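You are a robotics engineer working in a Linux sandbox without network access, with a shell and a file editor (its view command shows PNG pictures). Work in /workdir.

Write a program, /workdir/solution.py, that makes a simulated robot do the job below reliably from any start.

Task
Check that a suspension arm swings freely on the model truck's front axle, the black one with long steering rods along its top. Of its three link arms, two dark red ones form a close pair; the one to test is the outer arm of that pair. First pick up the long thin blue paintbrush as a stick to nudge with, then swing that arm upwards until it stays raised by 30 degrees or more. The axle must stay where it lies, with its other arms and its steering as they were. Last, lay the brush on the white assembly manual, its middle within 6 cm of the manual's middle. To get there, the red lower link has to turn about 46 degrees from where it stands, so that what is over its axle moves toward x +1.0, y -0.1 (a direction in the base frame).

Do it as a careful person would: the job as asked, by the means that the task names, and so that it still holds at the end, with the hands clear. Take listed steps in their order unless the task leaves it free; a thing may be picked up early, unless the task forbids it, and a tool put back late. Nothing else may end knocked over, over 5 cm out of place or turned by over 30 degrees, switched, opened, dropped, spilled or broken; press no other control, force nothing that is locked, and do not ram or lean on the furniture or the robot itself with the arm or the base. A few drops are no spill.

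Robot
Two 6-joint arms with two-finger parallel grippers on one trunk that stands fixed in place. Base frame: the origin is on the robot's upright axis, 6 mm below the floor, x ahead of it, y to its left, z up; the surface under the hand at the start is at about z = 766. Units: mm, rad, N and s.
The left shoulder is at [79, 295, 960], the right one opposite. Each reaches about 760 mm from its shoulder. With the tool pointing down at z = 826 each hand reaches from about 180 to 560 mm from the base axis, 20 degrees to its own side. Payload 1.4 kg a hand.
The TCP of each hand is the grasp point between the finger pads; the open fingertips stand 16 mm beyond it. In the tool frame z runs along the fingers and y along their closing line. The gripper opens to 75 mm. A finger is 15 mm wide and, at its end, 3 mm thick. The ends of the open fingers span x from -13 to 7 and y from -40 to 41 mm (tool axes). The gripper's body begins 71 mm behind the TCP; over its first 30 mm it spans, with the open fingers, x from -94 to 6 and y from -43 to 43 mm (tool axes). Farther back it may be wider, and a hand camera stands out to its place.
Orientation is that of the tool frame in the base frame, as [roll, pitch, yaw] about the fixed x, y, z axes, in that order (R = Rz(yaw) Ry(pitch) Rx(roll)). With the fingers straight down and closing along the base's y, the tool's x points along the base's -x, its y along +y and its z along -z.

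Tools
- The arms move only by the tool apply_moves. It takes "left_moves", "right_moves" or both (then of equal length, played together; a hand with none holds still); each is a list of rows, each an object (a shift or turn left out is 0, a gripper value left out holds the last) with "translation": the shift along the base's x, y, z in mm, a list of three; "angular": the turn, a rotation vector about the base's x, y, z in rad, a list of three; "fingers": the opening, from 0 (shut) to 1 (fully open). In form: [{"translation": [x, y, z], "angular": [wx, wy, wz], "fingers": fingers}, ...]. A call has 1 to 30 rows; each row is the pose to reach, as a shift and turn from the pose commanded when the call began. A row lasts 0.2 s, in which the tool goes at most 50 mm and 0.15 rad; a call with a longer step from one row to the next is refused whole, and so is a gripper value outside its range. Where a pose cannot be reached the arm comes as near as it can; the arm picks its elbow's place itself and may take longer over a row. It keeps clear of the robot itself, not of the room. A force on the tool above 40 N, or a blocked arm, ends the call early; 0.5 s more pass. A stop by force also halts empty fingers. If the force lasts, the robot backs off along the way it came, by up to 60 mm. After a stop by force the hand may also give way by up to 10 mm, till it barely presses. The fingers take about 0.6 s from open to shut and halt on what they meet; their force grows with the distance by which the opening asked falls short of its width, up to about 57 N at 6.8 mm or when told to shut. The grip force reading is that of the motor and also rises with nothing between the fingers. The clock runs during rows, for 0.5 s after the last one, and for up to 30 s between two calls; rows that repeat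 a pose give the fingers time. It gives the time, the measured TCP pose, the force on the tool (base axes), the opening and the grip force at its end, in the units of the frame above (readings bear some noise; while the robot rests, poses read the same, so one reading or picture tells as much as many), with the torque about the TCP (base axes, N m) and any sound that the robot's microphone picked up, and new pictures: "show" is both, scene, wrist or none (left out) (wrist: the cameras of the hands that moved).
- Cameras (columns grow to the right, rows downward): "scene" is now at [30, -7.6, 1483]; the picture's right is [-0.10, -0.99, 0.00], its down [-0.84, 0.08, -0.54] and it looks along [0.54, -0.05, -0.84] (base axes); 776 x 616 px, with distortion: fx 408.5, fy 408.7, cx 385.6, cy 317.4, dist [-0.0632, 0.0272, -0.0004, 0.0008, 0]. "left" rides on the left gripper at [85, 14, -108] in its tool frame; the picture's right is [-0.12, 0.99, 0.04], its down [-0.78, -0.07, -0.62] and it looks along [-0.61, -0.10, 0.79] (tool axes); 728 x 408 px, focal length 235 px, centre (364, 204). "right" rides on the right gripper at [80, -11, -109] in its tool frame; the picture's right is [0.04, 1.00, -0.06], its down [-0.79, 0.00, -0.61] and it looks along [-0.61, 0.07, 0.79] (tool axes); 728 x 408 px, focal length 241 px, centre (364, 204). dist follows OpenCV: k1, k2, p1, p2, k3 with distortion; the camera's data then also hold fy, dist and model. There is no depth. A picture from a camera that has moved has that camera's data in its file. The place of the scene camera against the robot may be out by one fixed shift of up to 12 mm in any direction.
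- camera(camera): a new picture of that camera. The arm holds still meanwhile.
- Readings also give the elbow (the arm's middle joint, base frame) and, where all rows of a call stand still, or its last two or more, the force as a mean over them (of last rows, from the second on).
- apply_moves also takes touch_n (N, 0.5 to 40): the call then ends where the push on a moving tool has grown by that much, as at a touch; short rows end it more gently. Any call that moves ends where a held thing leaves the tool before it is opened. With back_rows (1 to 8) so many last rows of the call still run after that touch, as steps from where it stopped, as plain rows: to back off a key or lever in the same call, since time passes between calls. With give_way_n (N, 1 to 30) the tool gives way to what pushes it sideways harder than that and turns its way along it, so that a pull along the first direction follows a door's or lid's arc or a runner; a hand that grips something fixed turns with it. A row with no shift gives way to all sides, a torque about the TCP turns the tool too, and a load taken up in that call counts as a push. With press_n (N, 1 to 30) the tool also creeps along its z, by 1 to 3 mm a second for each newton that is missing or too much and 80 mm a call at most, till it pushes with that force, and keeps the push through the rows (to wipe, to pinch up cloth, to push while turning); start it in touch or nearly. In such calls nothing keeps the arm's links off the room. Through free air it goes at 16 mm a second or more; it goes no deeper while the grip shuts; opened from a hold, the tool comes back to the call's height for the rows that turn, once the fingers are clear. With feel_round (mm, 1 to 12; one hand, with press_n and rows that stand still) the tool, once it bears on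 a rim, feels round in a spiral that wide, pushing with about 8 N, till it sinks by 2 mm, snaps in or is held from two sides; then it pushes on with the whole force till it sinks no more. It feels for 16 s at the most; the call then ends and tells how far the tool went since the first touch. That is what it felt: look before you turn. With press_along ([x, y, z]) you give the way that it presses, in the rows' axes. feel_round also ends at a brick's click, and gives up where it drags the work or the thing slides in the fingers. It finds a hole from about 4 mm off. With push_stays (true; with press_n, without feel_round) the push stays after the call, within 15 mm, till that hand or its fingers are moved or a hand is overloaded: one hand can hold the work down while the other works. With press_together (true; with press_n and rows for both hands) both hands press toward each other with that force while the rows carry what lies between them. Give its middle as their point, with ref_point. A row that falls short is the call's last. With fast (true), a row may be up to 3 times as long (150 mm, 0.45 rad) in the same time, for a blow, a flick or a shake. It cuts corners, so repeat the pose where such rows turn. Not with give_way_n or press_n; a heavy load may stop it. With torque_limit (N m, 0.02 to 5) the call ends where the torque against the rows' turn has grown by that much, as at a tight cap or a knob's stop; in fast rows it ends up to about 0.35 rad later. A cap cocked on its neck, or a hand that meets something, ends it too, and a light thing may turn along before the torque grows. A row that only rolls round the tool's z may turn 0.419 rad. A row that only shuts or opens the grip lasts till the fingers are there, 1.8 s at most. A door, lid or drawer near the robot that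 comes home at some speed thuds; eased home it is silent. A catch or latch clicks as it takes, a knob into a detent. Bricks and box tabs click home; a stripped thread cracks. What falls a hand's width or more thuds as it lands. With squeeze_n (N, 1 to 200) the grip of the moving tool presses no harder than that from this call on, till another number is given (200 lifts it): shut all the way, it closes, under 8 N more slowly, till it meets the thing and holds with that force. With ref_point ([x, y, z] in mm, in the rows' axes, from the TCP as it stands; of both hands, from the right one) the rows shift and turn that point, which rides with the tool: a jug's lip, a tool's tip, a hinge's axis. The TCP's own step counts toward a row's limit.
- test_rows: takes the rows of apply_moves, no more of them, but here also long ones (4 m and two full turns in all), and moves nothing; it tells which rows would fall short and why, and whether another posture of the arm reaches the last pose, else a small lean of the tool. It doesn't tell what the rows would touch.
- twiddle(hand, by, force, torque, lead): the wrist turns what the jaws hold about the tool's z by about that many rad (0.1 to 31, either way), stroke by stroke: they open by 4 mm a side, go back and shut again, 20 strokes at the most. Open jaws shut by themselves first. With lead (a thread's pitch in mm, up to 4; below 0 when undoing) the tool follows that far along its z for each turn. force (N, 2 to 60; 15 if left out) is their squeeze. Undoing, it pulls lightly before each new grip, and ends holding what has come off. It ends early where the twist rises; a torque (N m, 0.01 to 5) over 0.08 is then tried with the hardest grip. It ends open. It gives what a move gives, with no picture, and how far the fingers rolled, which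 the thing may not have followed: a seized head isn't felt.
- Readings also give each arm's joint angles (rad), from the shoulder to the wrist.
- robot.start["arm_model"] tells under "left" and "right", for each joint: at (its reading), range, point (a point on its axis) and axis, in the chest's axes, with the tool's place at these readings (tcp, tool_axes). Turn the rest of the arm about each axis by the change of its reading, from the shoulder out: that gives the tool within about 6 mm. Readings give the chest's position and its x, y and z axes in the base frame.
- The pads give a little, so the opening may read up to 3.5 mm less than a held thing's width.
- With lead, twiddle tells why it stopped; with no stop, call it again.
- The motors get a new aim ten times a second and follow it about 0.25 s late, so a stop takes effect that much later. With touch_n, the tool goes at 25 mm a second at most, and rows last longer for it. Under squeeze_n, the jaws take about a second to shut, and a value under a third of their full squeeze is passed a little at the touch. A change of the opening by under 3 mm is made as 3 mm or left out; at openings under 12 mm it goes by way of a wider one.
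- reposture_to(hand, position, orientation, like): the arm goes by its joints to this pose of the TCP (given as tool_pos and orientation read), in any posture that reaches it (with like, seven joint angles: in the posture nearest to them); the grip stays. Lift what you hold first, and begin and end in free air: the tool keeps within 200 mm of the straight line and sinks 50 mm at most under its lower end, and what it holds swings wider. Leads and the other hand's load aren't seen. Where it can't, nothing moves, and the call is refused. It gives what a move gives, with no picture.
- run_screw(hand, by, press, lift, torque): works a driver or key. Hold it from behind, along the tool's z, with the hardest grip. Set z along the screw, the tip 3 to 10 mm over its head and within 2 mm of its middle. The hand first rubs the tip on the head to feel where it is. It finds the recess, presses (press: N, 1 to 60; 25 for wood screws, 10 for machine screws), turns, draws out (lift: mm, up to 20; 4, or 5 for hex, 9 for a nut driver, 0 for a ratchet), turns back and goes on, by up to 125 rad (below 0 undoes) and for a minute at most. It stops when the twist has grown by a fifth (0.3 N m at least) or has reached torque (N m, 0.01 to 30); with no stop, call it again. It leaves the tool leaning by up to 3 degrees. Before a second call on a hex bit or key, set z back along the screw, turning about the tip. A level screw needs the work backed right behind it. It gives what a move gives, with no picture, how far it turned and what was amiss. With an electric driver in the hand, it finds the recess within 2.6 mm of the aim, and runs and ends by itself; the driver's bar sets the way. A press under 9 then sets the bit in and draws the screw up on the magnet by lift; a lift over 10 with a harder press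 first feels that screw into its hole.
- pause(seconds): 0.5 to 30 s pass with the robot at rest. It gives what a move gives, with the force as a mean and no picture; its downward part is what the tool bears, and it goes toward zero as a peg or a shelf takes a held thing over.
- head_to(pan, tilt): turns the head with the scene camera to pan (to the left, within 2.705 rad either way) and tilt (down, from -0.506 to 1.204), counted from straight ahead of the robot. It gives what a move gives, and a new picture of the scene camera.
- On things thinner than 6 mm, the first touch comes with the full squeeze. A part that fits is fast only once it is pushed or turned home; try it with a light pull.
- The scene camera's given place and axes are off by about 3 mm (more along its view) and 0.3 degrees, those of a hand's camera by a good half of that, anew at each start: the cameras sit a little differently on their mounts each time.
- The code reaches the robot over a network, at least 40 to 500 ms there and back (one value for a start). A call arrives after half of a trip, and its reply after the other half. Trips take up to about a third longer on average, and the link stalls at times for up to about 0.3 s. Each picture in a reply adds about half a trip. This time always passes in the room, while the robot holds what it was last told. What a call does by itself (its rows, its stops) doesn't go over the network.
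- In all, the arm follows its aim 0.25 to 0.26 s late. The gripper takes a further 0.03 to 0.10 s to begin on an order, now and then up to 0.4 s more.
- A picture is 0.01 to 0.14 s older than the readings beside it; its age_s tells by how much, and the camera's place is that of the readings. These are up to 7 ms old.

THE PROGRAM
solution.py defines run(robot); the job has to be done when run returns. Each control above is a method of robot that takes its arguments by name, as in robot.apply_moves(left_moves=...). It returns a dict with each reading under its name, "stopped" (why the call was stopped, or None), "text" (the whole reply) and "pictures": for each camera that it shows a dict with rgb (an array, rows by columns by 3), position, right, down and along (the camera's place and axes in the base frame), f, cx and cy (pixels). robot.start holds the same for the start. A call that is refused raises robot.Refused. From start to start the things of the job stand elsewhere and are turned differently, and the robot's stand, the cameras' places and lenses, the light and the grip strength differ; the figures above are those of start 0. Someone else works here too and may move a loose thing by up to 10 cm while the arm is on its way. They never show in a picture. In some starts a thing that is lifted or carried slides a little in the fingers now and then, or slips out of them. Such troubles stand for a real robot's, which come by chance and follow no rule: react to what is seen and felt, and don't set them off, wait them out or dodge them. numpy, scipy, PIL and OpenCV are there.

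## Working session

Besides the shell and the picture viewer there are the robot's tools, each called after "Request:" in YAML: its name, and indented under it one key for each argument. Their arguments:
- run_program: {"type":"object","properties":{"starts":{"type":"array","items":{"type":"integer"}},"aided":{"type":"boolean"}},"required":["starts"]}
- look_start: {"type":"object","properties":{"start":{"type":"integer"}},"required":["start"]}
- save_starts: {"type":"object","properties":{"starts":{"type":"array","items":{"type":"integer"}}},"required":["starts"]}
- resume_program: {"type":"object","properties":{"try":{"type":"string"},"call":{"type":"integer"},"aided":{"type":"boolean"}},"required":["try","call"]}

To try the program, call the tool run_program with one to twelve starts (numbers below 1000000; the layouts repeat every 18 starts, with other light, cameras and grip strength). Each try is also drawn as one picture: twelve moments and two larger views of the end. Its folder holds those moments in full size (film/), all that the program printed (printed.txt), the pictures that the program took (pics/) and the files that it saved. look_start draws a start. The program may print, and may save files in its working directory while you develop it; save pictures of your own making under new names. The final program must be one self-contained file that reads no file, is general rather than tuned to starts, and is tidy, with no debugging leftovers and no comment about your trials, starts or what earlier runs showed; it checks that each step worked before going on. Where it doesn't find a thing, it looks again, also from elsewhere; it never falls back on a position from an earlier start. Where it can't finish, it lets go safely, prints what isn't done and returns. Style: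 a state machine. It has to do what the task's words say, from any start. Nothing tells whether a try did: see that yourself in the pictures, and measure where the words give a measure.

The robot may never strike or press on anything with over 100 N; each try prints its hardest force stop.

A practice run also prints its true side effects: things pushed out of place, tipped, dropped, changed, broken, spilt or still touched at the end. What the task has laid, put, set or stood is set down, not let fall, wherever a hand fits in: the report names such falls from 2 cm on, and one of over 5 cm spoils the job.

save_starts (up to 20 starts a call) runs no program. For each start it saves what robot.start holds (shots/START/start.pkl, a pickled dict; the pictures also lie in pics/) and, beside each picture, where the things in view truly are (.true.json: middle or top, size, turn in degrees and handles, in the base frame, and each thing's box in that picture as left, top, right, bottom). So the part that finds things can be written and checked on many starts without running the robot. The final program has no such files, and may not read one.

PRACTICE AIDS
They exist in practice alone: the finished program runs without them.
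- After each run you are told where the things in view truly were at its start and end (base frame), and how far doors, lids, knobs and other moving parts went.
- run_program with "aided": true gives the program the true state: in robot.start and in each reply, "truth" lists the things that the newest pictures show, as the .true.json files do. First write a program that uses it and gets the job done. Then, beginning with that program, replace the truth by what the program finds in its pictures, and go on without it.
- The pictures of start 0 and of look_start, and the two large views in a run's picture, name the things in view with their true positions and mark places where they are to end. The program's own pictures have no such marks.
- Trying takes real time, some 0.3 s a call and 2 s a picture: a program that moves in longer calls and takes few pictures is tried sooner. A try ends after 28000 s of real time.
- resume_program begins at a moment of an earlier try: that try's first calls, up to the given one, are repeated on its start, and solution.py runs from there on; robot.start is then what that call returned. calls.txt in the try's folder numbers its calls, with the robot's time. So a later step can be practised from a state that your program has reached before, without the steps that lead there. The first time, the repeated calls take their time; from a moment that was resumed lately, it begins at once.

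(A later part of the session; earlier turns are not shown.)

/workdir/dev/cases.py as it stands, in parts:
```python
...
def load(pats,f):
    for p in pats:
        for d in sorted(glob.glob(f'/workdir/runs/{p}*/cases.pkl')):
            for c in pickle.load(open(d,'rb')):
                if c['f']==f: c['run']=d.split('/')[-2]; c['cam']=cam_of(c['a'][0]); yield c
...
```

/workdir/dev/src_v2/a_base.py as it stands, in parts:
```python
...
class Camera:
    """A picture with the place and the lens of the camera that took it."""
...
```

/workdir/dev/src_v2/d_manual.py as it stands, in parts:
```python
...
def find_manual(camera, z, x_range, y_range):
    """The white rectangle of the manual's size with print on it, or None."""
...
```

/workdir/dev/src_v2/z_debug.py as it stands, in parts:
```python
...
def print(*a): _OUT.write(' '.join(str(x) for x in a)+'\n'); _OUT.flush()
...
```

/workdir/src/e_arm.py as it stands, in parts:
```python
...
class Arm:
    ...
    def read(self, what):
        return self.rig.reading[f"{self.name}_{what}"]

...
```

```bash
cd /workdir && wc -l src/*.py && cat src/g_job.py
```

```text
  157 src/a_base.py
  139 src/b_brush.py
  203 src/c_axle.py
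   41 src/d_manual.py
  225 src/e_arm.py
  255 src/f_nudge.py
  409 src/g_job.py
   53 src/z_debug.py
 1482 total

# --------------------------------------------------------------------------- taking and carrying the brush

LANE_X = 285.0                 # the middle of the bare strip of table between the robot and the mat
LANE_Y = {"left": (20.0, 260.0), "right": (-260.0, -20.0)}
MAT_X = 420.0                  # beyond this, things stand on the table
LOOK_HEIGHT, HOVER_HEIGHT, CARRY_HEIGHT = 70.0, 28.0, 40.0
RAKE_BEHIND, RAKE_STROKE = 15.0, 65.0          # where fingertips that draw the brush out come down, and how far they go


@dataclass(frozen=True)
class Grasp:
    """How a hand holds the brush: how far from the point, whether the tool's x faces the point, and its tilt."""
    arm: Arm
    distance: float
    faces_point: bool
    lean: float = 0.0
    bank: float = 0.0
    opening: float = PICK_OPENING

    def centred_pose(self, brush, height):
        """The tool's pose over a lying brush, with its lowest fingertip `height` above the table."""
        axes = tool_axes(azimuth(-brush.along if self.faces_point else brush.along), self.lean, self.bank)
        z = self.arm.table_z + height - (FINGERTIP @ axes[2]).min()
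        return at_height(brush.at(self.distance) - axes @ GRIP_POINT, z), axes

    def stand_gap(self, brush, sinking=14.0):
        """The gap to the stand with the fingertips on the table, which may lie lower than it is thought to."""
        position, axes = self.centred_pose(brush, 0)
        return min(self.arm.stand_gap(position - depth * UP, axes, self.opening) for depth in (0, sinking))

    def pose(self, brush, height):
        """The centred pose, or one beside it where the stand is in the way."""
        return self.arm.off_stand(*self.centred_pose(brush, height), self.opening)

    def likeness(self, other):
        """How much two grasps have in common, from 0 to 1."""
        if (self.arm, self.faces_point) != (other.arm, other.faces_point):
            return 0.0
        return np.mean([True, self.distance == other.distance, self.lean == other.lean, self.bank == other.bank])

    @property
    def middle(self):
        """The brush's middle in the tool frame."""
        return GRIP_POINT + slanting(self.lean) * (self.distance - BRUSH_LENGTH / 2) * (1 if self.faces_point else -1)

    def in_lane(self, position, axes):
        """This pose, shifted so that the brush is over the bare strip, where it can be turned freely."""
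        x, y, _ = position + axes @ self.middle
        return position + [LANE_X - x, np.clip(y, *LANE_Y[self.arm.name]) - y, 0.0], axes

    def reaches(self, brush, room=0.08, gap=6.0):
        """Whether the hand gets to the brush and from there to the bare strip, with so much to spare."""
        lane = self.in_lane(*self.pose(brush, CARRY_HEIGHT))
        if self.stand_gap(brush) < gap or self.arm.stand_gap(*lane, self.opening) < 6:
            return False
        return all(self.arm.room(*pose) > room for pose in (self.pose(brush, -12), self.pose(brush, LOOK_HEIGHT), lane))

    def hangs_over_things(self, brush):
        x, _, z, radius = self.arm.hull(*self.pose(brush, 0), self.opening)[8:].T
        return np.any((x + radius / 2 > MAT_X) & (z - radius / 2 < self.arm.table_z + 58))

    def lift(self, brush):
        """Lift the brush off the table, first drawing it out if it lies under the stand's edge."""
        position, axes = self.arm.pose
        out = max(STAND_FRONT + 40 - min(brush.point[0], brush.at(BRUSH_LENGTH)[0]), 0.0)
        self.arm.move(*[(position + [out, 0.0, z], axes) for z in (10.0, CARRY_HEIGHT)], speed=50, touching=True)

    def carry(self, pose):
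        """Carry the brush low over the table to a pose."""
        ends = self.in_lane(*self.arm.pose), self.in_lane(*pose)
        way = [axes for _, axes in self.arm.joint_way(*ends)]
        middles = np.linspace(*[position + axes @ self.middle for position, axes in ends], len(way))
        self.arm.move(*[(middle - axes @ self.middle, axes) for middle, axes in zip(middles, way)], pose, speed=140)

    def first_place(self, places):
        """The first of these places where the brush can be laid, and the grasp rolled about the brush for it."""
        options = itertools.product(range(len(places)), (0, 12, -12, 22, -22, 32, -32))
        for rank, bank in sorted(options, key=lambda option: option[0] + 3 * abs(option[1])):
            grasp = replace(self, bank=bank)
            if grasp.reaches(places[rank]):
                return grasp, places[rank]
        return None


def stick_grasp(arm, brush, **spare):
    """The grasp that leaves as much of the point sticking out as the hand's camera sees, or None."""
    for lean in (20, 14):
        distance = max([52] + [d for d in range(52, 84)
                               if arm.mount.sees(GRIP_POINT + slanting(lean - PRESS_ANGLE) * (d + 14), 4)])
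        grasp = Grasp(arm, distance, True, lean)
        if grasp.reaches(brush, **spare) and not grasp.hangs_over_things(brush):
            return grasp
    return None


def carrying_grasps(arms):
    """All grasps for carrying, each with how awkward it is."""
    distances, leans, banks = (118, 100, 140, 80, 160, 62, 182, 45), (0, 15, -15, 30, -30), (0, 10, -10)
    for (rank, arm), distance, faces_point, lean, bank in itertools.product(
            enumerate(arms), distances, (True, False), leans, banks):
        awkward = 0.3 * rank + abs(distance - 118) / 40 + abs(lean) / 20 + abs(bank) / 14
        yield Grasp(arm, distance, faces_point, lean, bank), awkward


def raking_grasp(arms, brush):
    """How shut fingers best get behind a brush that lies close to the stand, or None."""
    behind = brush.moved_out(-RAKE_BEHIND)
    grasps = [Grasp(*choice, opening=0.0) for choice in itertools.product(
        arms, (118, 80, 150, 45, 180), (True, False), (0, 15, -15), (18, -18, 28, -28, 38, -38, 48, -48))]

    def cost(grasp):
        falls_short = max(-grasp.stand_gap(behind), 0.0)
        return falls_short + abs(grasp.distance - 118) / 40 + abs(grasp.lean) / 20 + abs(grasp.bank) / 4

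    for grasp in sorted(grasps, key=cost):
        poses = grasp.pose(brush, LOOK_HEIGHT), grasp.pose(behind, -12), grasp.pose(brush.moved_out(RAKE_STROKE), 20)
        if grasp.stand_gap(brush) > -12 and all(grasp.arm.room(*pose) > 0.08 for pose in poses):
            return grasp
    return None


def places_for_stick(arm):
    """Places from which this hand can take the brush as a stick."""
    places = [Brush.centred((LANE_X, y), pointing) for y in (140, 70)
              for pointing in sorted(range(40, 260, 10), key=lambda pointing: abs(pointing - 110))]
    return [place for place in places if stick_grasp(arm, place, room=0.2, gap=20)]


def places_between_hands():
    return [Brush.centred((LANE_X, 10), pointing) for pointing in (100, 260, 280, 80, 130, 230, 310, 50, 180, 0)]


def places_on_manual(arm, manual):
    """Places on the manual, from its very middle and along its length to a little nearer to the arm."""
    nearer = unit(at_height(arm.base - manual.middle, 0))
    options = sorted(itertools.product((0, 15, 30), range(-90, 90, 15)), key=lambda o: o[0] + abs(o[1]) / 4)
    return [Brush.centred(manual.middle + nearer * shift, manual.direction + skew + flip)
            for shift, skew in options for flip in (0, 180)]


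# --------------------------------------------------------------------------- the job

BRUSH_ZONE = (120, 720), (-520, 620)
AXLE_ZONE = (200, 1000), (-400, 700)
MANUAL_ZONE = (330, 680), (-400, 0)
PARKED = {"left": (np.array([270.0, 470.0, 980.0]), tool_axes(205)),
          "right": (np.array([270.0, -470.0, 980.0]), tool_axes(155))}
HEAD_POSES = (0.0, 1.0), (0.3, 0.9), (-0.3, 0.9), (0.0, 0.7)
SEARCH_POSES = (("left", (290, 120, 910), 80), ("right", (290, -120, 910), 280),
                ("left", (380, 330, 930), 180), ("right", (380, -250, 930), 180))
LAID_WELL = 42.0                               # mm; the job allows 60
MOST_FAILURES, MOST_PICKS = 14, 20


class Job:
    """The state machine. Each state is a method that returns the next one, or raises StepFailed."""

    def __init__(self, robot):
        self.rig = Rig(robot)
        self.left, self.right = self.rig.left, self.rig.right
        self.scene = self.axle = self.manual = self.brush = None
        self.raised = 0.0          # the link's angle as last measured
        self.grasp = None          # the grasp in use
        self.tried = []            # the grasps tried since the brush was last lifted
        self.places = None         # where the brush is to be laid; None while it serves as a stick
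        self.laid = False
        self.failures = self.picks = self.attempts = 0

    def run(self):
        state = self.look_round
        while state is not None:
            try:
                state = state()
            except (StepFailed, ValueError) as failure:        # ValueError: a fit to a picture has broken down
                print(f"{state.__name__}: {failure}")
                self.failures += 1
                state = self.recover if self.failures < MOST_FAILURES else self.give_up

    # ---- looking

    def park(self, but=None):
        for arm in (self.left, self.right):
            if arm is not but and np.linalg.norm(arm.position - PARKED[arm.name][0]) > 25:
                arm.travel(PARKED[arm.name])

    def views(self):
        """The latest picture of the scene, then others from elsewhere."""
        yield self.scene
        for head in HEAD_POSES[1:]:
            yield self.rig.look(*head)
        for name, position, direction in SEARCH_POSES:
            arm = getattr(self, name)
            arm.grip(NARROW_OPENING)
            arm.travel((np.array(position, float), tool_axes(direction)))
            camera = arm.look()
            self.park()
            yield camera

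    def search(self, what, find, height, zone):
        for camera in self.views():
            found = find(camera, (self.left.table_z + self.right.table_z) / 2 + height, *zone)
            if found is not None:
                return found
        raise StepFailed(f"the {what} is nowhere to be seen")

    def look_closely(self, ground):
        """The brush as the working hand sees it, if it lies at this height."""
        seen = find_brush(self.grasp.arm.look(), ground + BRUSH_RADIUS, *BRUSH_ZONE, self.brush)
        if seen is None:
            raise StepFailed("the hand's camera does not find the brush")
        return seen

    def crowding(self, distance):
        """How much of the fingers' room beside the brush, so far from its point, other things take up."""
        beside = np.r_[-30:-10:3, 12:31:3]
        points = grid(self.brush.at(distance), self.brush.along, np.arange(-18, 19, 3),
                      np.cross(UP, self.brush.along), beside)
        return float(cluttered(self.scene, self.axle, points).mean())

    # ---- states

    def look_round(self):
        self.park()
        self.scene = self.rig.look(*HEAD_POSES[0])
        self.brush = self.search("brush", find_brush, BRUSH_RADIUS, BRUSH_ZONE)
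        self.laid = False
        if self.raised < RAISED_ENOUGH:
            self.axle = self.search("axle", functools.partial(find_axle, raised=self.raised), 0.0, AXLE_ZONE)
            return self.choose_grasp
        self.manual = self.search("manual", find_manual, BRUSH_RADIUS, MANUAL_ZONE)
        self.laid = flat_distance(self.brush.middle, self.manual.middle) < LAID_WELL
        return self.check_link if self.laid else self.choose_grasp

    def choose_grasp(self):
        """Take the brush as a stick, or else by the soundest grasp that brings it to where it is needed next."""
        self.picks += 1
        if self.picks > MOST_PICKS:
            return self.give_up
        if self.raised < RAISED_ENOUGH:
            self.grasp, self.places = stick_grasp(self.left, self.brush), None
            if self.grasp and self.tried.count(self.grasp) < 2 and self.crowding(self.grasp.distance) < 0.02:
                return self.pick_up
            ready = places_for_stick(self.left)
            places = {self.left: ready, self.right: ready + places_between_hands()}
        else:
            places = {self.right: places_on_manual(self.right, self.manual) + places_between_hands(),
                      self.left: places_between_hands()}
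        crowding = functools.cache(self.crowding)

        def cost(option):
            grasp, awkward = option
            cramped = np.clip(1 - grasp.stand_gap(self.brush, 30) / 14, 0, 1)
            return awkward + cramped + 12 * crowding(grasp.distance) + sum(map(grasp.likeness, self.tried))

        for grasp, _ in sorted(carrying_grasps(places), key=cost):
            if (grasp.reaches(self.brush, gap=0.0) and not grasp.hangs_over_things(self.brush)
                    and grasp.first_place(places[grasp.arm])):
                self.grasp, self.places = grasp, places[grasp.arm]
                return self.pick_up
        self.grasp = raking_grasp(places, self.brush) if self.brush.middle[0] < LANE_X - RAKE_STROKE else None
        if self.grasp is None:
            raise StepFailed("neither hand reaches the brush")
        return self.rake_out

    def rake_out(self):
        """Draw the brush away from the stand with the shut fingertips, so that there is room to grasp it."""
        grasp, arm = self.grasp, self.grasp.arm
        self.park(but=arm)
        arm.grip(0)
        arm.travel(grasp.pose(self.brush, LOOK_HEIGHT))
        arm.table_z = arm.touch_down(*grasp.pose(self.look_closely(arm.table_z).moved_out(35), 0))
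        self.brush = self.look_closely(arm.table_z)
        stroke = (35, 20), (-RAKE_BEHIND, 18), (-RAKE_BEHIND, -3), (RAKE_STROKE, 0), (RAKE_STROKE - 10, 20)
        arm.move(*[grasp.pose(self.brush.moved_out(out), height) for out, height in stroke], speed=30, touching=True)
        return self.look_round

    def pick_up(self):
        arm = self.grasp.arm
        self.tried.append(self.grasp)
        self.park(but=arm)
        if not self.straddle():
            return self.choose_grasp
        arm.grip(0)
        if arm.holding:
            self.grasp.lift(self.brush)
        if not arm.holding:
            arm.grip(NARROW_OPENING)
            raise StepFailed("the fingers have not caught the brush")
        self.tried.clear()
        return self.raise_link if self.places is None else self.put_down

    def straddle(self):
        """Bring the open fingers down on both sides of the brush, looking again at each height.

        False if the brush turns out to lie where this grasp does not reach.
        """
        grasp, arm = self.grasp, self.grasp.arm
        heights = [LOOK_HEIGHT, HOVER_HEIGHT + (20 if self.crowding(grasp.distance) > 0.1 else 0), 0.0]
        level, ground = 0, arm.table_z
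        arm.grip(grasp.opening)
        arm.travel(grasp.pose(self.brush, LOOK_HEIGHT))
        for _ in range(12):
            seen = self.look_closely(ground)
            same_way_round, self.brush = seen.along @ self.brush.along > 0, seen
            if not (same_way_round and grasp.reaches(seen, room=0.0, gap=-3.0)):
                return False
            position, axes = grasp.pose(seen, heights[level])
            miss = np.abs(np.array([seen.along, np.cross(UP, seen.along)]) @ (position - arm.position))
            skew = np.degrees(np.linalg.norm(turn_vector(axes @ arm.axes.T)))
            near = miss[0] < (6 if self.places is None else 12) and miss[1] < grasp.opening / 5 and skew < 8
            if level == 2 and near:
                arm.table_z = ground
                arm.rise(-8, touching=True)
                return True
            if level == 1 and near:
                level, ground = 2, arm.touch_down(*grasp.pose(seen, 0))
            else:
                if level == 2:
                    arm.rise(heights[1], speed=80, touching=True)
                level = 0 if miss.max() > 30 else 1
                arm.move(grasp.pose(seen, heights[level]), speed=100)
        raise StepFailed("the fingers do not come to stand beside the brush")

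    def raise_link(self):
        nudge = Nudge(self.left, replace(self.axle, raised=self.raised), self.grasp.lean)
        ways = [way for way in ways_in(self.scene, self.axle, nudge.stick_out) if nudge.face(*way)]
        if not ways:
            raise StepFailed("the left hand does not reach the link")
        nudge.face(*ways[self.attempts // 2 % len(ways)])
        self.grasp.carry(nudge.lookout())
        self.raised = nudge.survey()
        if self.raised < RAISED_ENOUGH:
            self.attempts += 1
            try:
                nudge.attempt()
            except StepFailed as failure:
                print(f"raise_link: {failure}")
            self.grasp, self.raised = replace(self.grasp, distance=nudge.stick_out, lean=nudge.slant), nudge.raised
            self.raised = nudge.survey()
        if self.raised < RAISED_ENOUGH:
            raise StepFailed("the link is not raised enough")
        self.places = places_between_hands()
        return self.put_down

    def put_down(self):
        found = self.grasp.first_place(self.places)
        if found is None:
            raise StepFailed("there is no place within reach to lay the brush")
        grasp, place = found
        grasp.carry(grasp.pose(place, CARRY_HEIGHT))
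        if not grasp.arm.holding:
            raise StepFailed("the brush has slipped out of the fingers")
        grasp.arm.touch_down(*grasp.pose(place, 4))
        self.let_go(grasp.arm)
        return self.look_round

    @staticmethod
    def let_go(arm):
        """Ease off the table, open the fingers and rise."""
        arm.rise(1.0, touching=True)
        arm.grip(24)
        arm.rise(60, speed=80)

    def check_link(self):
        view = AxleView(self.left, replace(self.axle, raised=self.raised))
        self.left.grip(FULL_OPENING)
        self.left.travel(view.lookout())
        self.raised = view.survey()
        self.park()
        if self.raised < RAISED_ENOUGH - 2:
            return self.look_round
        print(f"Done: the arm stays raised by {self.raised:.0f} degrees, and the brush lies "
              f"{flat_distance(self.brush.middle, self.manual.middle):.0f} mm from the manual's middle.")
        return None

    def recover(self):
        """Lay down what is held, bring the hands up, and start afresh from what is seen."""
        for arm in (self.left, self.right):
            if arm.position[2] < arm.table_z + 50:
                arm.rise(arm.table_z + 55 - arm.position[2], speed=60, touching=True)
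        if self.grasp is not None and self.grasp.arm.holding:
            self.places = places_between_hands()
            return self.put_down
        return self.look_round

    def give_up(self):
        """Set down what is held on the bare strip and bring the hands clear, even if a move is stopped."""
        steps = [self.park]
        if self.grasp is not None and self.grasp.arm.holding:
            arm = self.grasp.arm
            position, axes = self.grasp.in_lane(arm.position, tool_axes(azimuth(arm.axes[:, 0]), self.grasp.lean))
            steps = [lambda: arm.move((position, axes), speed=80),
                     lambda: arm.touch_down(at_height(position, arm.table_z + 25), axes),
                     lambda: self.let_go(arm), self.park]
        for step in steps:
            try:
                step()
            except StepFailed as failure:
                print(f"give_up: {failure}")
        if self.raised < RAISED_ENOUGH:
            print("Not done: the outer red arm is not raised by 30 degrees.")
        if not self.laid:
            print("Not done: the brush does not lie on the manual.")
        return None


def run(robot):
    Job(robot).run()
```

```bash
cd /workdir && cat src/a_base.py src/d_manual.py src/e_arm.py
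```

```text
"""Raise the outer red link of the front axle with the paintbrush, then lay the brush on the manual.

The left hand takes the brush near its point, slides the point under the link and lifts it, guided by the
hand's camera. It lays the brush down between the arms, and the right hand takes it on to the manual.
A brush that lies badly for the hand that needs it is first laid down better, and one that lies too close to the
robot's stand is raked out with the fingertips. `Job` is the state machine. Lengths are in mm.
"""

import copy
import functools
import itertools
from dataclasses import dataclass, replace

import cv2
import numpy as np
from scipy import ndimage
from scipy.optimize import least_squares
from scipy.spatial.transform import Rotation

UP = np.array([0.0, 0.0, 1.0])
STAND_FRONT, STAND_BOTTOM, STAND_TOP = 150.0, 801.0, 852.0         # the robot's slab that its arms stand on


class StepFailed(Exception):
    """A step did not do what it should have."""


# --------------------------------------------------------------------------- geometry

def turn(vector):
    return Rotation.from_rotvec(vector).as_matrix()


def turn_vector(matrix):
    return Rotation.from_matrix(matrix).as_rotvec()


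def unit(vector):
    return np.asarray(vector, float) / np.linalg.norm(vector)


def heading(degrees):
    return np.array([np.cos(np.radians(degrees)), np.sin(np.radians(degrees)), 0.0])


def slanting(degrees):
    """The tool's x, turned toward its z."""
    return heading(degrees)[[0, 2, 1]]


def azimuth(vector):
    return float(np.degrees(np.arctan2(vector[1], vector[0])))


def at_height(point, z):
    return np.array([point[0], point[1], z], float)


def flat_distance(a, b):
    return float(np.hypot(a[0] - b[0], a[1] - b[1]))


def tool_axes(direction, lean=0.0, bank=0.0):
    """Fingers down and the tool's x toward `direction`; they lean toward x and bank toward y (degrees)."""
    x = heading(direction)
    y = np.cross(-UP, x)
    return turn(-x * np.radians(bank)) @ turn(y * np.radians(lean)) @ np.column_stack([x, y, -UP])


class Camera:
    """A picture with the place and the lens of the camera that took it."""

    def __init__(self, picture):
        self.rgb = np.asarray(picture["rgb"], np.float32)
        self.position = np.array(picture["position"], float)
        self.axes = np.column_stack([picture["right"], picture["down"], picture["along"]]).astype(float)
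        self.focal = np.array([picture["f"], picture.get("fy", picture["f"])], float)
        self.centre = np.array([picture["cx"], picture["cy"]], float) - 0.5
        self.dist = np.array(picture.get("dist", np.zeros(5)), float)

    def in_frame(self, origin, axes):
        """The same picture, with the camera's place told in another frame."""
        other = copy.copy(self)
        other.position = axes.T @ (self.position - origin)
        other.axes = axes.T @ self.axes
        return other

    def project(self, points):
        local = (np.asarray(points, float) - self.position) @ self.axes
        depth = np.maximum(local[..., 2], 1e-3)
        x, y = np.clip(local[..., 0] / depth, -9, 9), np.clip(local[..., 1] / depth, -9, 9)
        k1, k2, p1, p2, k3 = self.dist
        r2 = np.minimum(x * x + y * y, 3.0)
        radial = 1 + r2 * (k1 + r2 * (k2 + r2 * k3))
        bent = np.stack([x * radial + 2 * p1 * x * y + p2 * (r2 + 2 * x * x),
                         y * radial + 2 * p2 * x * y + p1 * (r2 + 2 * y * y)], axis=-1)
        return bent * self.focal + self.centre

    def ray(self, pixel):
        bent = (np.asarray(pixel, float) - self.centre) / self.focal
        x, y = cv2.undistortPoints(bent.reshape(1, 1, 2), np.eye(3), self.dist).ravel()
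        return self.axes @ unit([x, y, 1.0])

    def sees(self, points, margin=0.0):
        pixels = self.project(points)
        size = np.array(self.rgb.shape[1::-1]) - 1
        return np.all((pixels >= margin) & (pixels <= size - margin), axis=-1)

    def sample(self, points, image=None):
        """The picture's values at a two-dimensional grid of points in space."""
        pixels = self.project(points).astype(np.float32)
        return cv2.remap(self.rgb if image is None else image, pixels[..., 0], pixels[..., 1],
                         cv2.INTER_LINEAR, borderMode=cv2.BORDER_REPLICATE)


def grid(origin, first, first_steps, second, second_steps):
    """Points of a plane: rows run along `first`, columns along `second`."""
    return (np.asarray(origin, float) + np.multiply.outer(first_steps, first)[:, None]
            + np.multiply.outer(second_steps, second)[None])


def level_grid(x_range, y_range, z, step):
    return grid((0, 0, z), heading(0), np.arange(*x_range, step), heading(90), np.arange(*y_range, step))


def ridges(image, rows, columns):
    """What stands out above its surroundings and is too narrow to hold a patch of this size."""
    return cv2.morphologyEx(image, cv2.MORPH_TOPHAT, np.ones((rows, columns), np.uint8))


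def blobs(mask, least):
    """The rows and columns of each connected patch of at least `least` pixels."""
    count, labels, stats, _ = cv2.connectedComponentsWithStats(mask.astype(np.uint8))
    for label in range(1, count):
        left, top, width, height, area = stats[label]
        if area >= least:
            rows, columns = np.nonzero(labels[top:top + height, left:left + width] == label)
            yield rows + top, columns + left


def main_axis(points, weights=None):
    """The middle, the direction, the length and the breadth of a cloud of points."""
    middle = np.average(points, axis=0, weights=weights)
    spread, axes = np.linalg.eigh(np.cov(points.T, aweights=weights))
    along = (points - middle) @ axes[:, -1]
    middle = middle + axes[:, -1] * (along.max() + along.min()) / 2
    return middle, axes[:, -1], float(np.ptp(along)), float(np.sqrt(12 * max(spread[-2], 0.0)))


def longest_run(flags, gap):
    """First and last index of the longest stretch of true flags, bridging `gap` false ones."""
    index = np.flatnonzero(flags)
    if not len(index):
        return None
    run = max(np.split(index, np.flatnonzero(np.diff(index) > gap + 1) + 1), key=len)
    return run[0], run[-1]


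# --------------------------------------------------------------------------- seeing the manual

MANUAL_SIZE = np.array([279.0, 216.0])


@dataclass
class Manual:
    """The middle of the manual and the direction (degrees) of its long sides."""
    middle: np.ndarray
    direction: float


def find_manual(camera, z, x_range, y_range):
    """The white rectangle of the manual's size with print on it, or None."""
    grey = cv2.GaussianBlur(camera.rgb.mean(axis=2), (0, 0), 0.6)
    paper = cv2.morphologyEx(grey, cv2.MORPH_CLOSE, np.ones((5, 5), np.uint8))
    zone = level_grid(x_range, y_range, z, 10.0)
    dark = (paper < 0.55 * np.percentile(camera.sample(zone, paper), 85)).astype(np.float32)
    ink = np.clip((1 - grey / (paper + 1) - 0.03) / 0.04, 0, 1) * (1 - cv2.dilate(dark, np.ones((7, 7), np.uint8)))
    layers = cv2.GaussianBlur(np.dstack([np.log(grey + 20), 2 * ink - 6 * dark]), (0, 0), 0.6)

    step, centre = 3.0, zone.mean(axis=(0, 1))
    radius = flat_distance(centre, zone[0, 0]) + MANUAL_SIZE[0] / 2
    steps = np.arange(-radius, radius, step)
    size = np.round(MANUAL_SIZE / step).astype(int)
    best, best_score = None, 0.7
    for direction in range(0, 180, 2):
        points = grid(centre, heading(direction), steps, heading(direction + 90), steps)
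        light, page = np.moveaxis(camera.sample(points, layers), -1, 0)
        score = ndimage.uniform_filter(page, size - 4)
        for axis in (0, 1):
            rise = np.clip(np.gradient(light, axis=axis) / 0.02, -1, 1)
            rise = ndimage.uniform_filter1d(rise, size[1 - axis] - 4, axis=1 - axis)
            for side in (1, -1):
                edge = ndimage.maximum_filter1d(side * rise, 5, axis=axis)
                score += np.roll(edge, side * (size[axis] // 2), axis=axis) / 4
        if score.max() > best_score:
            best, best_score = Manual(points.reshape(-1, 3)[score.argmax()], direction), score.max()
    return best


# --------------------------------------------------------------------------- the arms

FULL_OPENING, PICK_OPENING, NARROW_OPENING = 75.0, 36.0, 18.0
FINGERTIP = np.array([[7.0, 0.0, 16.0], [-13.0, 0.0, 16.0]])       # its corners in the tool frame
TABLE_GUESS = 764.0                                                # until the hand has touched the table
FRICTION_LAG = np.array([0.004, 0.013, 0.0, 0.010, 0.005, 0.004, 0.006])   # rad that a joint trails its aim


def in_steps(poses, length, angle):
    """The way from the first pose through the others, in steps of at most this length and angle."""
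    result = []
    for (position, axes), (goal, goal_axes) in zip(poses, poses[1:]):
        shift, spin = np.asarray(goal, float) - position, turn_vector(goal_axes @ axes.T)
        count = int(np.ceil(max(np.linalg.norm(shift) / length, np.linalg.norm(spin) / angle, 1.0)))
        result += [(position + shift * part, turn(spin * part) @ axes) for part in np.arange(1, count + 1) / count]
    return result


class Arm:
    """One arm. It aims each joint ahead by the lag that friction causes, and learns that lag as it moves."""

    def __init__(self, rig, name):
        self.rig, self.name = rig, name
        start = rig.reading
        model = start["arm_model"][name]
        chest = np.array(start["chest position"], float)
        self.home = np.array(model["at"], float)
        self.limits = np.array(model["range"], float)
        self.points = np.array(model["point"], float) + chest
        self.hinges = np.array(model["axis"], float)
        self.home_pose = np.array(model["tcp"], float) + chest, np.array(model["tool_axes"], float).T
        self.base = self.points[0]
        self.mount = Camera(start["pictures"][name]).in_frame(*self.pose)
        self.table_z = TABLE_GUESS
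        self.stand_margin = 2.0
        self.forget_aim()

    def forget_aim(self):
        self.aim = self.pose
        self.lead = np.zeros(7)
        self.lag_up, self.lag_down = FRICTION_LAG.copy(), -FRICTION_LAG

    def read(self, what):
        return self.rig.reading[f"{self.name}_{what}"]

    @property
    def position(self):
        return np.array(self.read("tool_pos"), float)

    @property
    def axes(self):
        return Rotation.from_euler("xyz", self.read("orientation")).as_matrix()

    @property
    def pose(self):
        return self.position, self.axes

    @property
    def opening(self):
        return self.read("grip_width")

    @property
    def holding(self):
        """Whether the fingers stand as far apart as the brush is thick."""
        return 1.2 < self.opening < 13

    def forward(self, joints):
        """The tool's position and axes at these joint angles, and their Jacobian."""
        rotation, shift, hinges, points = np.eye(3), np.zeros(3), [], []
        steps = turn(self.hinges * (joints - self.home)[:, None])
        for hinge, point, step in zip(self.hinges, self.points, steps):
            hinges.append(rotation @ hinge)
            points.append(rotation @ point + shift)
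            shift = shift + rotation @ (point - step @ point)
            rotation = rotation @ step
        position = rotation @ self.home_pose[0] + shift
        jacobian = np.hstack([np.cross(hinges, position - points), 200 * np.array(hinges)]).T
        return position, rotation @ self.home_pose[1], jacobian

    def inverse(self, position, axes, joints=None):
        """The joint angles that come nearest to a pose, and by how much they miss it."""
        if joints is None:
            bearing = np.radians(azimuth(position - self.base)) * np.sign(self.hinges[0, 2])
            joints = np.r_[bearing, self.home[1:6], 0.0]
        for _ in range(40):
            at, at_axes, jacobian = self.forward(joints)
            error = np.r_[position - at, 200 * turn_vector(axes @ at_axes.T)]
            if np.linalg.norm(error) < 0.03:
                break
            for _ in range(3):             # the other joints make up for those that stand at their stops
                step = np.linalg.solve(jacobian.T @ jacobian + 50 * np.eye(7), jacobian.T @ error)
                jacobian[:, joints == np.where(step < 0, *self.limits.T)] = 0.0
            joints = np.clip(joints + step * min(1.0, 0.5 / np.abs(step).max()), *self.limits.T)
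        return joints, float(np.linalg.norm(error))

    def room(self, position, axes):
        """The least room (rad) that a joint has at a pose; below 0 out of reach."""
        joints, miss = self.inverse(position, axes)
        free = np.minimum(joints - self.limits[:, 0], self.limits[:, 1] - joints)
        free[3] = min(free[3], (joints[3] - 0.45) / 2)         # the elbow is not to straighten
        return -1.0 if miss > 1.0 else np.delete(free, 2).min()

    def hull(self, position, axes, opening):
        """The balls (x, y, z, radius) that the robot keeps off itself: six about the fingers, then the hand's."""
        fingers = (5, opening / 2 + 1, 14, 18), (-3, opening / 2, -13, 28), (0, opening / 2 + 19, -53, 22)
        body = (0, 31, -72, 23), (-80, 7, -71, 53)
        camera = (*(self.mount.position + (15, 0, -10)), 24)
        pairs = [(x, side * y, z, radius) for x, y, z, radius in fingers + body for side in (1, -1)]
        balls = np.array([*pairs, camera])
        return np.column_stack([position + balls[:, :3] @ axes.T, balls[:, 3]])

    def stand_gap(self, position, axes, opening):
        """How much nearer to the stand the hand may come than it is at a pose. The fingertips fit under its edge."""
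        x, _, z, radius = self.hull(position, axes, opening).T
        below = np.maximum(STAND_BOTTOM - 0.42 * radius - z, 0.0)
        gaps = x - radius + below - STAND_FRONT - self.stand_margin
        return gaps[z - radius < STAND_TOP + self.stand_margin].min(initial=np.inf)

    def off_stand(self, position, axes, opening, gap=0.0):
        """The pose, moved out if it leaves less than this gap to the stand."""
        return position + np.clip(gap - self.stand_gap(position, axes, opening), 0, 60) * heading(0), axes

    def plan(self, waypoints, speed):
        """The joints' aims that lead through the waypoints, and which way each joint turns last."""
        joints, _ = self.inverse(*self.pose, np.array(self.read("joint angles"), float))
        resting, lead, way, aims = joints, self.lead, np.zeros(7), []
        for pose in in_steps([self.pose, *waypoints], 0.2 * speed, 0.115):
            joints, miss = self.inverse(*pose, joints)
            if miss > 25:
                raise StepFailed(f"the way leads out of the {self.name} arm's reach")
            moving = np.abs(joints - resting) > 0.0015
            way = np.where(moving, np.sign(joints - resting), way)
            resting = np.where(moving, joints, resting)
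            lead = np.where(way > 0, self.lag_up, np.where(way < 0, self.lag_down, lead))
            aims.append(np.clip(resting + lead, *0.985 * self.limits.T))
        return aims, way

    def rows(self, poses):
        """The poses as steps from the present aim."""
        return [{"translation": (position - self.aim[0]).tolist(),
                 "angular": turn_vector(axes @ self.aim[1].T).tolist()} for position, axes in poses]

    def send(self, rows, **options):
        reply = self.rig.call("apply_moves", **{f"{self.name}_moves": rows}, **options)
        if "would meet the robot's body" in reply["text"]:
            self.stand_margin += 2.0
        if reply["stopped"] or "out of reach" in reply["text"]:
            self.forget_aim()
            raise StepFailed(f"the {self.name} arm was stopped: {reply['stopped'] or 'out of reach'}")

    def move(self, *waypoints, speed=180.0, touching=False):
        """Go through the waypoints (position, axes). `touching` says that something may hold the tool back."""
        aims, way = self.plan(waypoints, speed)
        poses = [self.off_stand(*self.forward(joints)[:2], self.opening) for joints in aims + aims[-1:]]
        poses = in_steps([self.aim, *poses], 48.0, 0.145)
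        for first in range(0, len(poses), 30):
            part = poses[first:first + 30]
            self.send(self.rows(part))
            self.aim = part[-1]
        self.lead = np.clip(self.inverse(*self.aim, aims[-1])[0] - self.inverse(*self.pose, aims[-1])[0], -0.03, 0.03)
        if touching:
            self.lead = np.clip(self.lead, self.lag_down, self.lag_up)
        elif np.linalg.norm(self.position - waypoints[-1][0]) > 25:
            raise StepFailed(f"the {self.name} arm does not get where it should")
        else:
            self.lag_up = np.where(way > 0, 0.3 * self.lag_up + 0.7 * self.lead, self.lag_up)
            self.lag_down = np.where(way < 0, 0.3 * self.lag_down + 0.7 * self.lead, self.lag_down)

    def rise(self, by, **options):
        """Move up, and a little away from the stand where the hand is close to it."""
        self.move(self.off_stand(self.position + by * UP, self.axes, self.opening, max(by, 0) / 8), **options)

    def grip(self, opening, squeeze=200.0):
        """Move only the fingers, and wait for them."""
        self.send([{"fingers": opening / FULL_OPENING}] * 4, squeeze_n=squeeze)

    def joint_way(self, start, goal):
        """Poses from one pose to another as the joints turn evenly, so that none runs into its limit."""
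        first, last = self.inverse(*start)[0], self.inverse(*goal)[0]
        count = int(np.abs(last - first).max() / 0.33) + 2
        return [self.forward(joints)[:2] for joints in np.linspace(first, last, count)]

    def travel(self, pose):
        """Go to a pose at a height that clears the stand and the things on the table."""
        clear = max(self.table_z + 130, STAND_TOP + 48)
        high = [(at_height(at, max(at[2], clear)), axes) for at, axes in (self.pose, pose)]
        self.move(*self.joint_way(*high), pose)

    def touch_down(self, position, axes):
        """Lower the hand past a pose till the fingertips bear on what is below, and tell its height."""
        way = [(position, axes)]
        give = np.clip((flat_distance(position, self.base) - 170) / 10, 0, 12)         # a folded arm is stiff
        for depth in np.arange(give, 67, 6):
            self.move(*way, (position - depth * UP, axes), speed=40, touching=True)
            way = []
            held_back = self.position[2] - (position[2] - depth)
            if held_back > (3 if self.read("contact_force")[2] > 10 else 7):
                return self.position[2] + (FINGERTIP @ self.axes[2]).min() - abs(self.axes[2, 1]) * self.opening / 2
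        raise StepFailed("the fingers do not meet the table")

    def look(self):
        return Camera(self.rig.call("camera", camera=self.name)["pictures"][self.name])


class Rig:
    """The robot with its latest readings."""

    def __init__(self, robot):
        self.robot = robot
        self.reading = robot.start
        self.left, self.right = Arm(self, "left"), Arm(self, "right")

    def call(self, control, **arguments):
        try:
            reply = getattr(self.robot, control)(**arguments)
        except self.robot.Refused as refusal:
            raise StepFailed(f"{control} was refused: {refusal}") from refusal
        if "left_tool_pos" in reply:
            self.reading = reply
        return reply

    def look(self, pan=0.0, tilt=1.0):
        return Camera(self.call("head_to", pan=pan, tilt=tilt)["pictures"]["scene"])
```

```bash
cd /workdir && cat src/z_debug.py; cat dev/replay.py; ls runs/039_start122/pics | grep scene; tail -30 runs/039_start122/printed.txt | cut -c1-300; ls dev
```

```text
# ---- development hooks
import pickle as _pk
np.set_printoptions(precision=1,suppress=True,linewidth=200)
_LOG=[]; TRUTH={}; _OUT=open('out.txt','w')
def print(*a): _OUT.write(' '.join(str(x) for x in a)+'\n'); _OUT.flush()
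def _note(control,args,rep):
    _LOG.append((control,args,rep))
    for t in rep.get('truth') or []: TRUTH[t['name']]=t
_call=Rig.call; _init=Rig.__init__; _move=Arm.move
def _c(s,control,**a):
    r=_call(s,control,**a); _note(control,a,r)
    if 'out of reach' in r['text']: print('   TEXT',[l for l in r['text'].split('\n') if 'reach' in l])
    if r.get('pictures'): print('   #%d pic'%(len(_LOG)-1),*r['pictures'])
    return r
def _i(s,robot):
    for n in ('left','right'):
        if n not in robot.start['pictures']: robot.start['pictures'][n]=robot.camera(camera=n)['pictures'][n]
    _note('start',{},robot.start); _init(s,robot)
def _tr():
    B=TRUTH.get('grease brush'); L=TRUTH.get('red lower link')
    return '' if not B else 'B %s yaw %s z %s L %s %s %s'%(B['centre'],B['yaw'],B['foot_top_z'],L['now'],L['pivot'],L['axis'][0])
def _m(s,*w,**k):
    try: _move(s,*w,**k)
    finally: print('   #%d'%(len(_LOG)-1),s.name[0],'t',s.rig.reading['t'],'at',s.position,'err',s.position-w[-1][0],np.degrees(turn_vector(s.axes@w[-1][1].T)),'F',s.read('contact_force'),'w',s.read('grip_width'),s.read('grip_force'),_tr())
Rig.call=_c; Rig.__init__=_i; Arm.move=_m
_run=run
def run(robot):
    try: _run(robot)
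    finally: _pk.dump(_LOG,open('log.pkl','wb'))
def _truetip():
    B=TRUTH.get('grease brush'); K=TRUTH.get('red lower link')
    if not B: return ''
    true=Axle(np.array(K['pivot'])-HINGE,turn(-UP*np.arcsin(K['axis'][0])))
    sl=np.arcsin((B['foot_top_z'][1]-B['foot_top_z'][0]-3)/225)
    return 'TRUE tip %s slope %.0f raised %.1f'%(true.local(B['centre']-112.5*(heading(B['yaw'])*np.cos(sl)+UP*np.sin(sl))),np.degrees(sl),K['now']+.8)
def _wrap(name):
    f=getattr(Nudge,name)
    def g(s,*a,**k):
        try: return f(s,*a,**k)
        finally: print(name,'tip',s.point,'slope %.0f raised %.1f out %.1f'%(s.slope,s.raised,s.stick_out),_truetip())
    setattr(Nudge,name,g)
if 'Nudge' in globals(): _wrap('observe'); _wrap('survey')

def _state(name):
    f=getattr(Job,name)
    @functools.wraps(f)
    def g(s,*a,**k):
        G=s.grasp
        print('STATE',name,*([G.arm.name,'d%.0f'%G.distance,G.faces_point,'lean %.0f'%G.lean,G.bank,'op%d'%G.opening,'stick' if s.places is None else '','brush',s.brush.middle,'%.0f'%azimuth(s.brush.along)] if name in('pick_up','rake_out') else []))
        return f(s,*a,**k)
    setattr(Job,name,g)
for _n in 'look_round rake_out pick_up raise_link put_down check_link recover give_up'.split(): _state(_n)
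"""python dev/replay.py RUN...: replays logged replies through that run's own program, dumping the vision calls' inputs to runs/X/cases.pkl"""
import sys,pickle,glob,types,os
def replay(d):
    src=open(d+'/solution.py').read().split('# ---- development hooks')[0]
    M=types.ModuleType('sol'); sys.modules['sol']=M; M.print=lambda *a:None; exec(src,M.__dict__)
    LOG=pickle.load(open(d+'/log.pkl','rb')); st={'i':0}; T={}; cases=[]
    class R:
        class Refused(Exception): pass
        start=LOG[0][2]
        def __getattr__(s,n):
            def f(**k):
                st['i']+=1; c,a,r=LOG[st['i']]; assert c==n
                for t in r.get('truth') or []: T[t['name']]=t
                return r
            return f
    def hook(name):
        f=getattr(M,name)
        def g(*a,**k):
            top=not st.get('in'); st['in']=True
            aa=[dict(x.__dict__) if hasattr(x,'__dict__') else x for x in a]
            aa[0]['rgb']=aa[0]['rgb'].astype('uint8')
            r=f(*a,**k)
            if top:
                st['in']=False
                cases.append(dict(i=st['i'],f=name,a=aa,k=k,r=dict(r.__dict__) if hasattr(r,'__dict__') else r,B=T.get('grease brush'),L=T.get('red lower link')))
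            return r
        setattr(M,name,g)
    for n in ('measure_axle','fit_axle','held_point'): hook(n)
    M.run(R()); pickle.dump(cases,open(d+'/cases.pkl','wb')); print(d,len(cases))
for p in sys.argv[1:]:
    for d in sorted(glob.glob(f'/workdir/runs/{p}*')): replay(d)
000_scene.json
000_scene.png
004_scene.json
004_scene.png
020_scene.json
020_scene.png
081_scene.json
081_scene.png
103_scene.json
103_scene.png
123_scene.json
123_scene.png
142_scene.json
142_scene.png
161_scene.json
161_scene.png
180_scene.json
180_scene.png
199_scene.json
199_scene.png
217_scene.json
217_scene.png
235_scene.json
235_scene.png
253_scene.json
253_scene.png
271_scene.json
271_scene.png
289_scene.json
289_scene.png
307_scene.json
307_scene.png
325_scene.json
325_scene.png
343_scene.json
343_scene.png
361_scene.json
361_scene.png
378_scene.json
378_scene.png
395_scene.json
395_scene.png
412_scene.json
412_scene.png
an1.py
c_axle_020.py
cases.py
data.py
drift.py
ed.py
exp1.py
exp2.py
exp3.py
exp4.py
exp5.py
exp6.py
f_nudge_018.py
final.sh
final_v1.py
final_v2.py
kin.py
lib0.py
mk.sh
mont.py
pics.py
rect.py
replay.py
seg.py
shoves.py
slant.py
slips.py
src_v1
src_v2
stiff.py
sum.py
t_1016.py
t_axle.py
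t_brush.py
t_brush2.py
t_cases.py
t_fit.py
t_high.py
t_ik.py
t_keep.py
t_keep2.py
t_keep3.py
t_keep4.py
t_manual.py
t_meas.py
t_near.py
t_plan.py
t_shove.py
t_vote.py
t_ways.py
y_few.py
y_first.py
y_rake.py
y_test.py
```

```bash
cd /workdir && cat > dev/t_122.py <<'E'
import sys,pickle,types,numpy as np
np.set_printoptions(precision=1,suppress=True)
src=''.join(open(f'/workdir/src/{n}.py').read() for n in 'a_base b_brush c_axle d_manual e_arm f_nudge g_job'.split())
M=types.ModuleType('sol'); sys.modules['sol']=M; exec(src,M.__dict__)
LOG=pickle.load(open('/workdir/runs/039_start122/log.pkl','rb'))
for i,(c,a,r) in enumerate(LOG[:160]):
    if 'scene' in (r.get('pictures') or {}):
        m=M.find_manual(M.Camera(r['pictures']['scene']),762,*M.MANUAL_ZONE)
        t=[t for t in r['truth'] if 'manual' in t['name']]
        print(i,m,[(x['centre'],x['yaw'],x['size']) for x in t])
E
python dev/t_122.py
```

```text
Traceback (most recent call last):
  File "/workdir/dev/t_122.py", line 10, in <module>
    print(i,m,[(x['centre'],x['yaw'],x['size']) for x in t])
                            ~^^^^^^^
KeyError: 'yaw'
```

View /workdir/runs/039_start122/pics/103_scene.png

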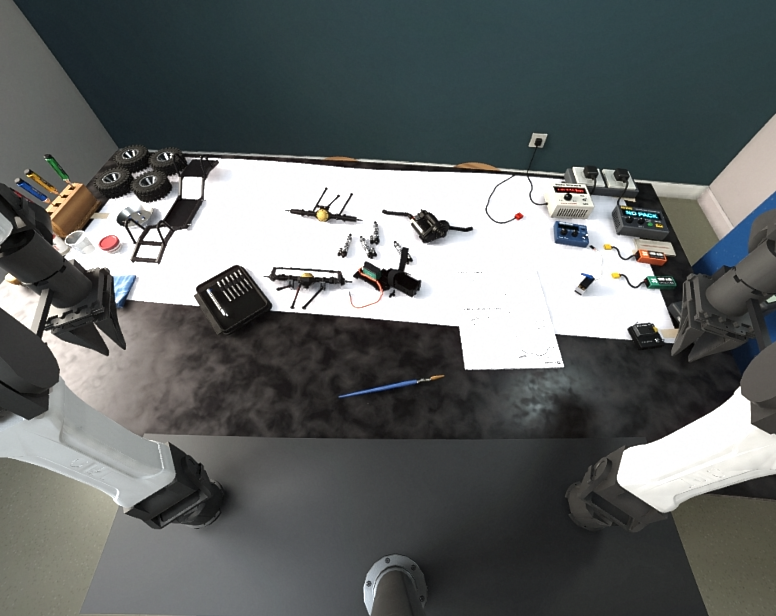

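```bash
cd /workdir && sed -i "s/\[(x\['centre'\],x\['yaw'\],x\['size'\]) for x in t\]/t/" dev/t_122.py && python dev/t_122.py | cut -c1-400; cat dev/t_manual.py
```

```text
0 None [{'name': 'assembly manual', 'centre': [473.0, -259.0, 760.0], 'size': [216.0, 279.0, 6.0], 'yaw': -89.0, 'tilt': 0, 'foot_top_z': [757.0, 763.0]}, {'name': 'manual page', 'centre': [473.0, -259.0, 763.0], 'corners': [[615.0, -363.0, 763.0], [610.0, -149.0, 764.0], [332.0, -155.0, 764.0], [337.0, -370.0, 763.0]], 'top_z': 764.0, 'own_corners': [[332.0, -155.0, 764.0], [337.0, -370.0, 763.0]
3 Manual(middle=array([ 937.1, -469.7,  762. ]), direction=110) [{'name': 'assembly manual', 'centre': [473.0, -259.0, 760.0], 'size': [216.0, 279.0, 6.0], 'yaw': -89.0, 'tilt': 0, 'foot_top_z': [757.0, 763.0]}]
16 Manual(middle=array([ 937.1, -469.7,  762. ]), direction=110) [{'name': 'assembly manual', 'centre': [473.0, -259.0, 760.0], 'size': [216.0, 279.0, 6.0], 'yaw': -89.0, 'tilt': 0, 'foot_top_z': [757.0, 763.0]}]
66 Manual(middle=array([ 937.1, -469.7,  762. ]), direction=110) [{'name': 'assembly manual', 'centre': [473.0, -259.0, 760.0], 'size': [216.0, 279.0, 6.0], 'yaw': -89.0, 'tilt': 0, 'foot_top_z': [757.0, 763.0]}]
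84 Manual(middle=array([ 937.1, -469.7,  762. ]), direction=110) [{'name': 'assembly manual', 'centre': [473.0, -259.0, 760.0], 'size': [216.0, 279.0, 6.0], 'yaw': -89.0, 'tilt': 0, 'foot_top_z': [757.0, 763.0]}]
101 Manual(middle=array([ 937.1, -469.7,  762. ]), direction=110) [{'name': 'assembly manual', 'centre': [473.0, -259.0, 760.0], 'size': [216.0, 279.0, 6.0], 'yaw': -89.0, 'tilt': 0, 'foot_top_z': [757.0, 763.0]}]
118 Manual(middle=array([ 937.1, -469.7,  762. ]), direction=110) [{'name': 'assembly manual', 'centre': [473.0, -259.0, 760.0], 'size': [216.0, 279.0, 6.0], 'yaw': -89.0, 'tilt': 0, 'foot_top_z': [757.0, 763.0]}]
135 Manual(middle=array([ 937.1, -469.7,  762. ]), direction=110) [{'name': 'assembly manual', 'centre': [473.0, -259.0, 760.0], 'size': [216.0, 279.0, 6.0], 'yaw': -89.0, 'tilt': 0, 'foot_top_z': [757.0, 763.0]}]
152 Manual(middle=array([ 937.1, -469.7,  762. ]), direction=110) [{'name': 'assembly manual', 'centre': [473.0, -259.0, 760.0], 'size': [216.0, 279.0, 6.0], 'yaw': -89.0, 'tilt': 0, 'foot_top_z': [757.0, 763.0]}]
import pickle,sys,glob,time,numpy as np
for f in ('a_base','b_brush','c_axle'): exec(open(f'/workdir/src/{f}.py').read())
exec(open('/workdir/src/d_manual.py').read().replace("    return best\n","    return best,best_score\n").replace("None, 0.7","None, 0.0"))
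for d in sorted(sum([glob.glob(f'/workdir/runs/{a}*') for a in sys.argv[1:]],[])):
    L=pickle.load(open(d+'/log.pkl','rb')); out=[]
    for c,a,r in L:
        if c!='head_to': continue
        T=[t for t in r.get('truth',[]) if t['name']=='assembly manual']
        if not T: continue
        cam=Camera(r['pictures']['scene']); t=time.time()
        m,s=find_manual(cam,768,(330,680),(-400,0)); t=time.time()-t
        out.append('%.0f/%.0f s%.2f'%(flat_distance(m.middle,T[0]['centre']),(m.direction-T[0]['yaw'])%180-90,s))
    print(d[14:],out,'%.1fs'%t)
```

```bash
cd /workdir && cat dev/data.py; ls shots | wc -l; ls shots/0 shots/0/pics; ls runs | sed 's/_.*//' | uniq -c | tail -22; du -sh runs shots; df -h /workdir | tail -1; nproc
```

```text
import json,pickle,numpy as np
def shot(s):
    d=pickle.load(open(f'/workdir/shots/{s}/start.pkl','rb')); T={}
    for c in ['left','right','scene']:
        for t in json.load(open(f'/workdir/shots/{s}/pics/000_{c}.true.json'))['things']: T[t['name']]=t
    return d,T
58
shots/0:
pics
start.pkl

shots/0/pics:
000_left.json
000_left.png
000_left.true.json
000_right.json
000_right.png
000_right.true.json
000_scene.json
000_scene.png
000_scene.true.json
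      3 018
      6 019
      7 020
      5 021
      5 022
      9 023
      9 024
      2 025
      1 026
      1 027
      1 028
      1 029
      1 030
      1 031
      4 032
      4 033
      9 034
      9 035
      1 036
      1 037
      1 038
      6 039
6.6G	runs
262M	shots
/dev/vda        252G  8.3G   73G  11% /
2
```

Request:
save_starts:
  starts: [200,201,202,203,204,205,206,207,208,209,210,211,212,213,214,215,216,217,218,219]

```text
shots/200: start.pkl, pics/000_scene.true.json, pics/000_right.true.json, pics/000_left.true.json
shots/201: start.pkl, pics/000_scene.true.json, pics/000_right.true.json, pics/000_left.true.json
shots/202: start.pkl, pics/000_scene.true.json, pics/000_right.true.json, pics/000_left.true.json
shots/203: start.pkl, pics/000_scene.true.json, pics/000_right.true.json, pics/000_left.true.json
shots/204: start.pkl, pics/000_scene.true.json, pics/000_right.true.json, pics/000_left.true.json
shots/205: start.pkl, pics/000_scene.true.json, pics/000_right.true.json, pics/000_left.true.json
shots/206: start.pkl, pics/000_scene.true.json, pics/000_right.true.json, pics/000_left.true.json
shots/207: start.pkl, pics/000_scene.true.json, pics/000_right.true.json, pics/000_left.true.json
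shots/208: start.pkl, pics/000_scene.true.json, pics/000_right.true.json, pics/000_left.true.json
shots/209: start.pkl, pics/000_scene.true.json, pics/000_right.true.json, pics/000_left.true.json
shots/210: start.pkl, pics/000_scene.true.json, pics/000_right.true.json, pics/000_left.true.json
shots/211: start.pkl, pics/000_scene.true.json, pics/000_right.true.json, pics/000_left.true.json
shots/212: start.pkl, pics/000_scene.true.json, pics/000_right.true.json, pics/000_left.true.json
shots/213: start.pkl, pics/000_scene.true.json, pics/000_right.true.json, pics/000_left.true.json
shots/214: start.pkl, pics/000_scene.true.json, pics/000_right.true.json, pics/000_left.true.json
shots/215: start.pkl, pics/000_scene.true.json, pics/000_right.true.json, pics/000_left.true.json
shots/216: start.pkl, pics/000_scene.true.json, pics/000_right.true.json, pics/000_left.true.json
shots/217: start.pkl, pics/000_scene.true.json, pics/000_right.true.json, pics/000_left.true.json
shots/218: start.pkl, pics/000_scene.true.json, pics/000_right.true.json, pics/000_left.true.json
shots/219: start.pkl, pics/000_scene.true.json, pics/000_right.true.json, pics/000_left.true.json
```

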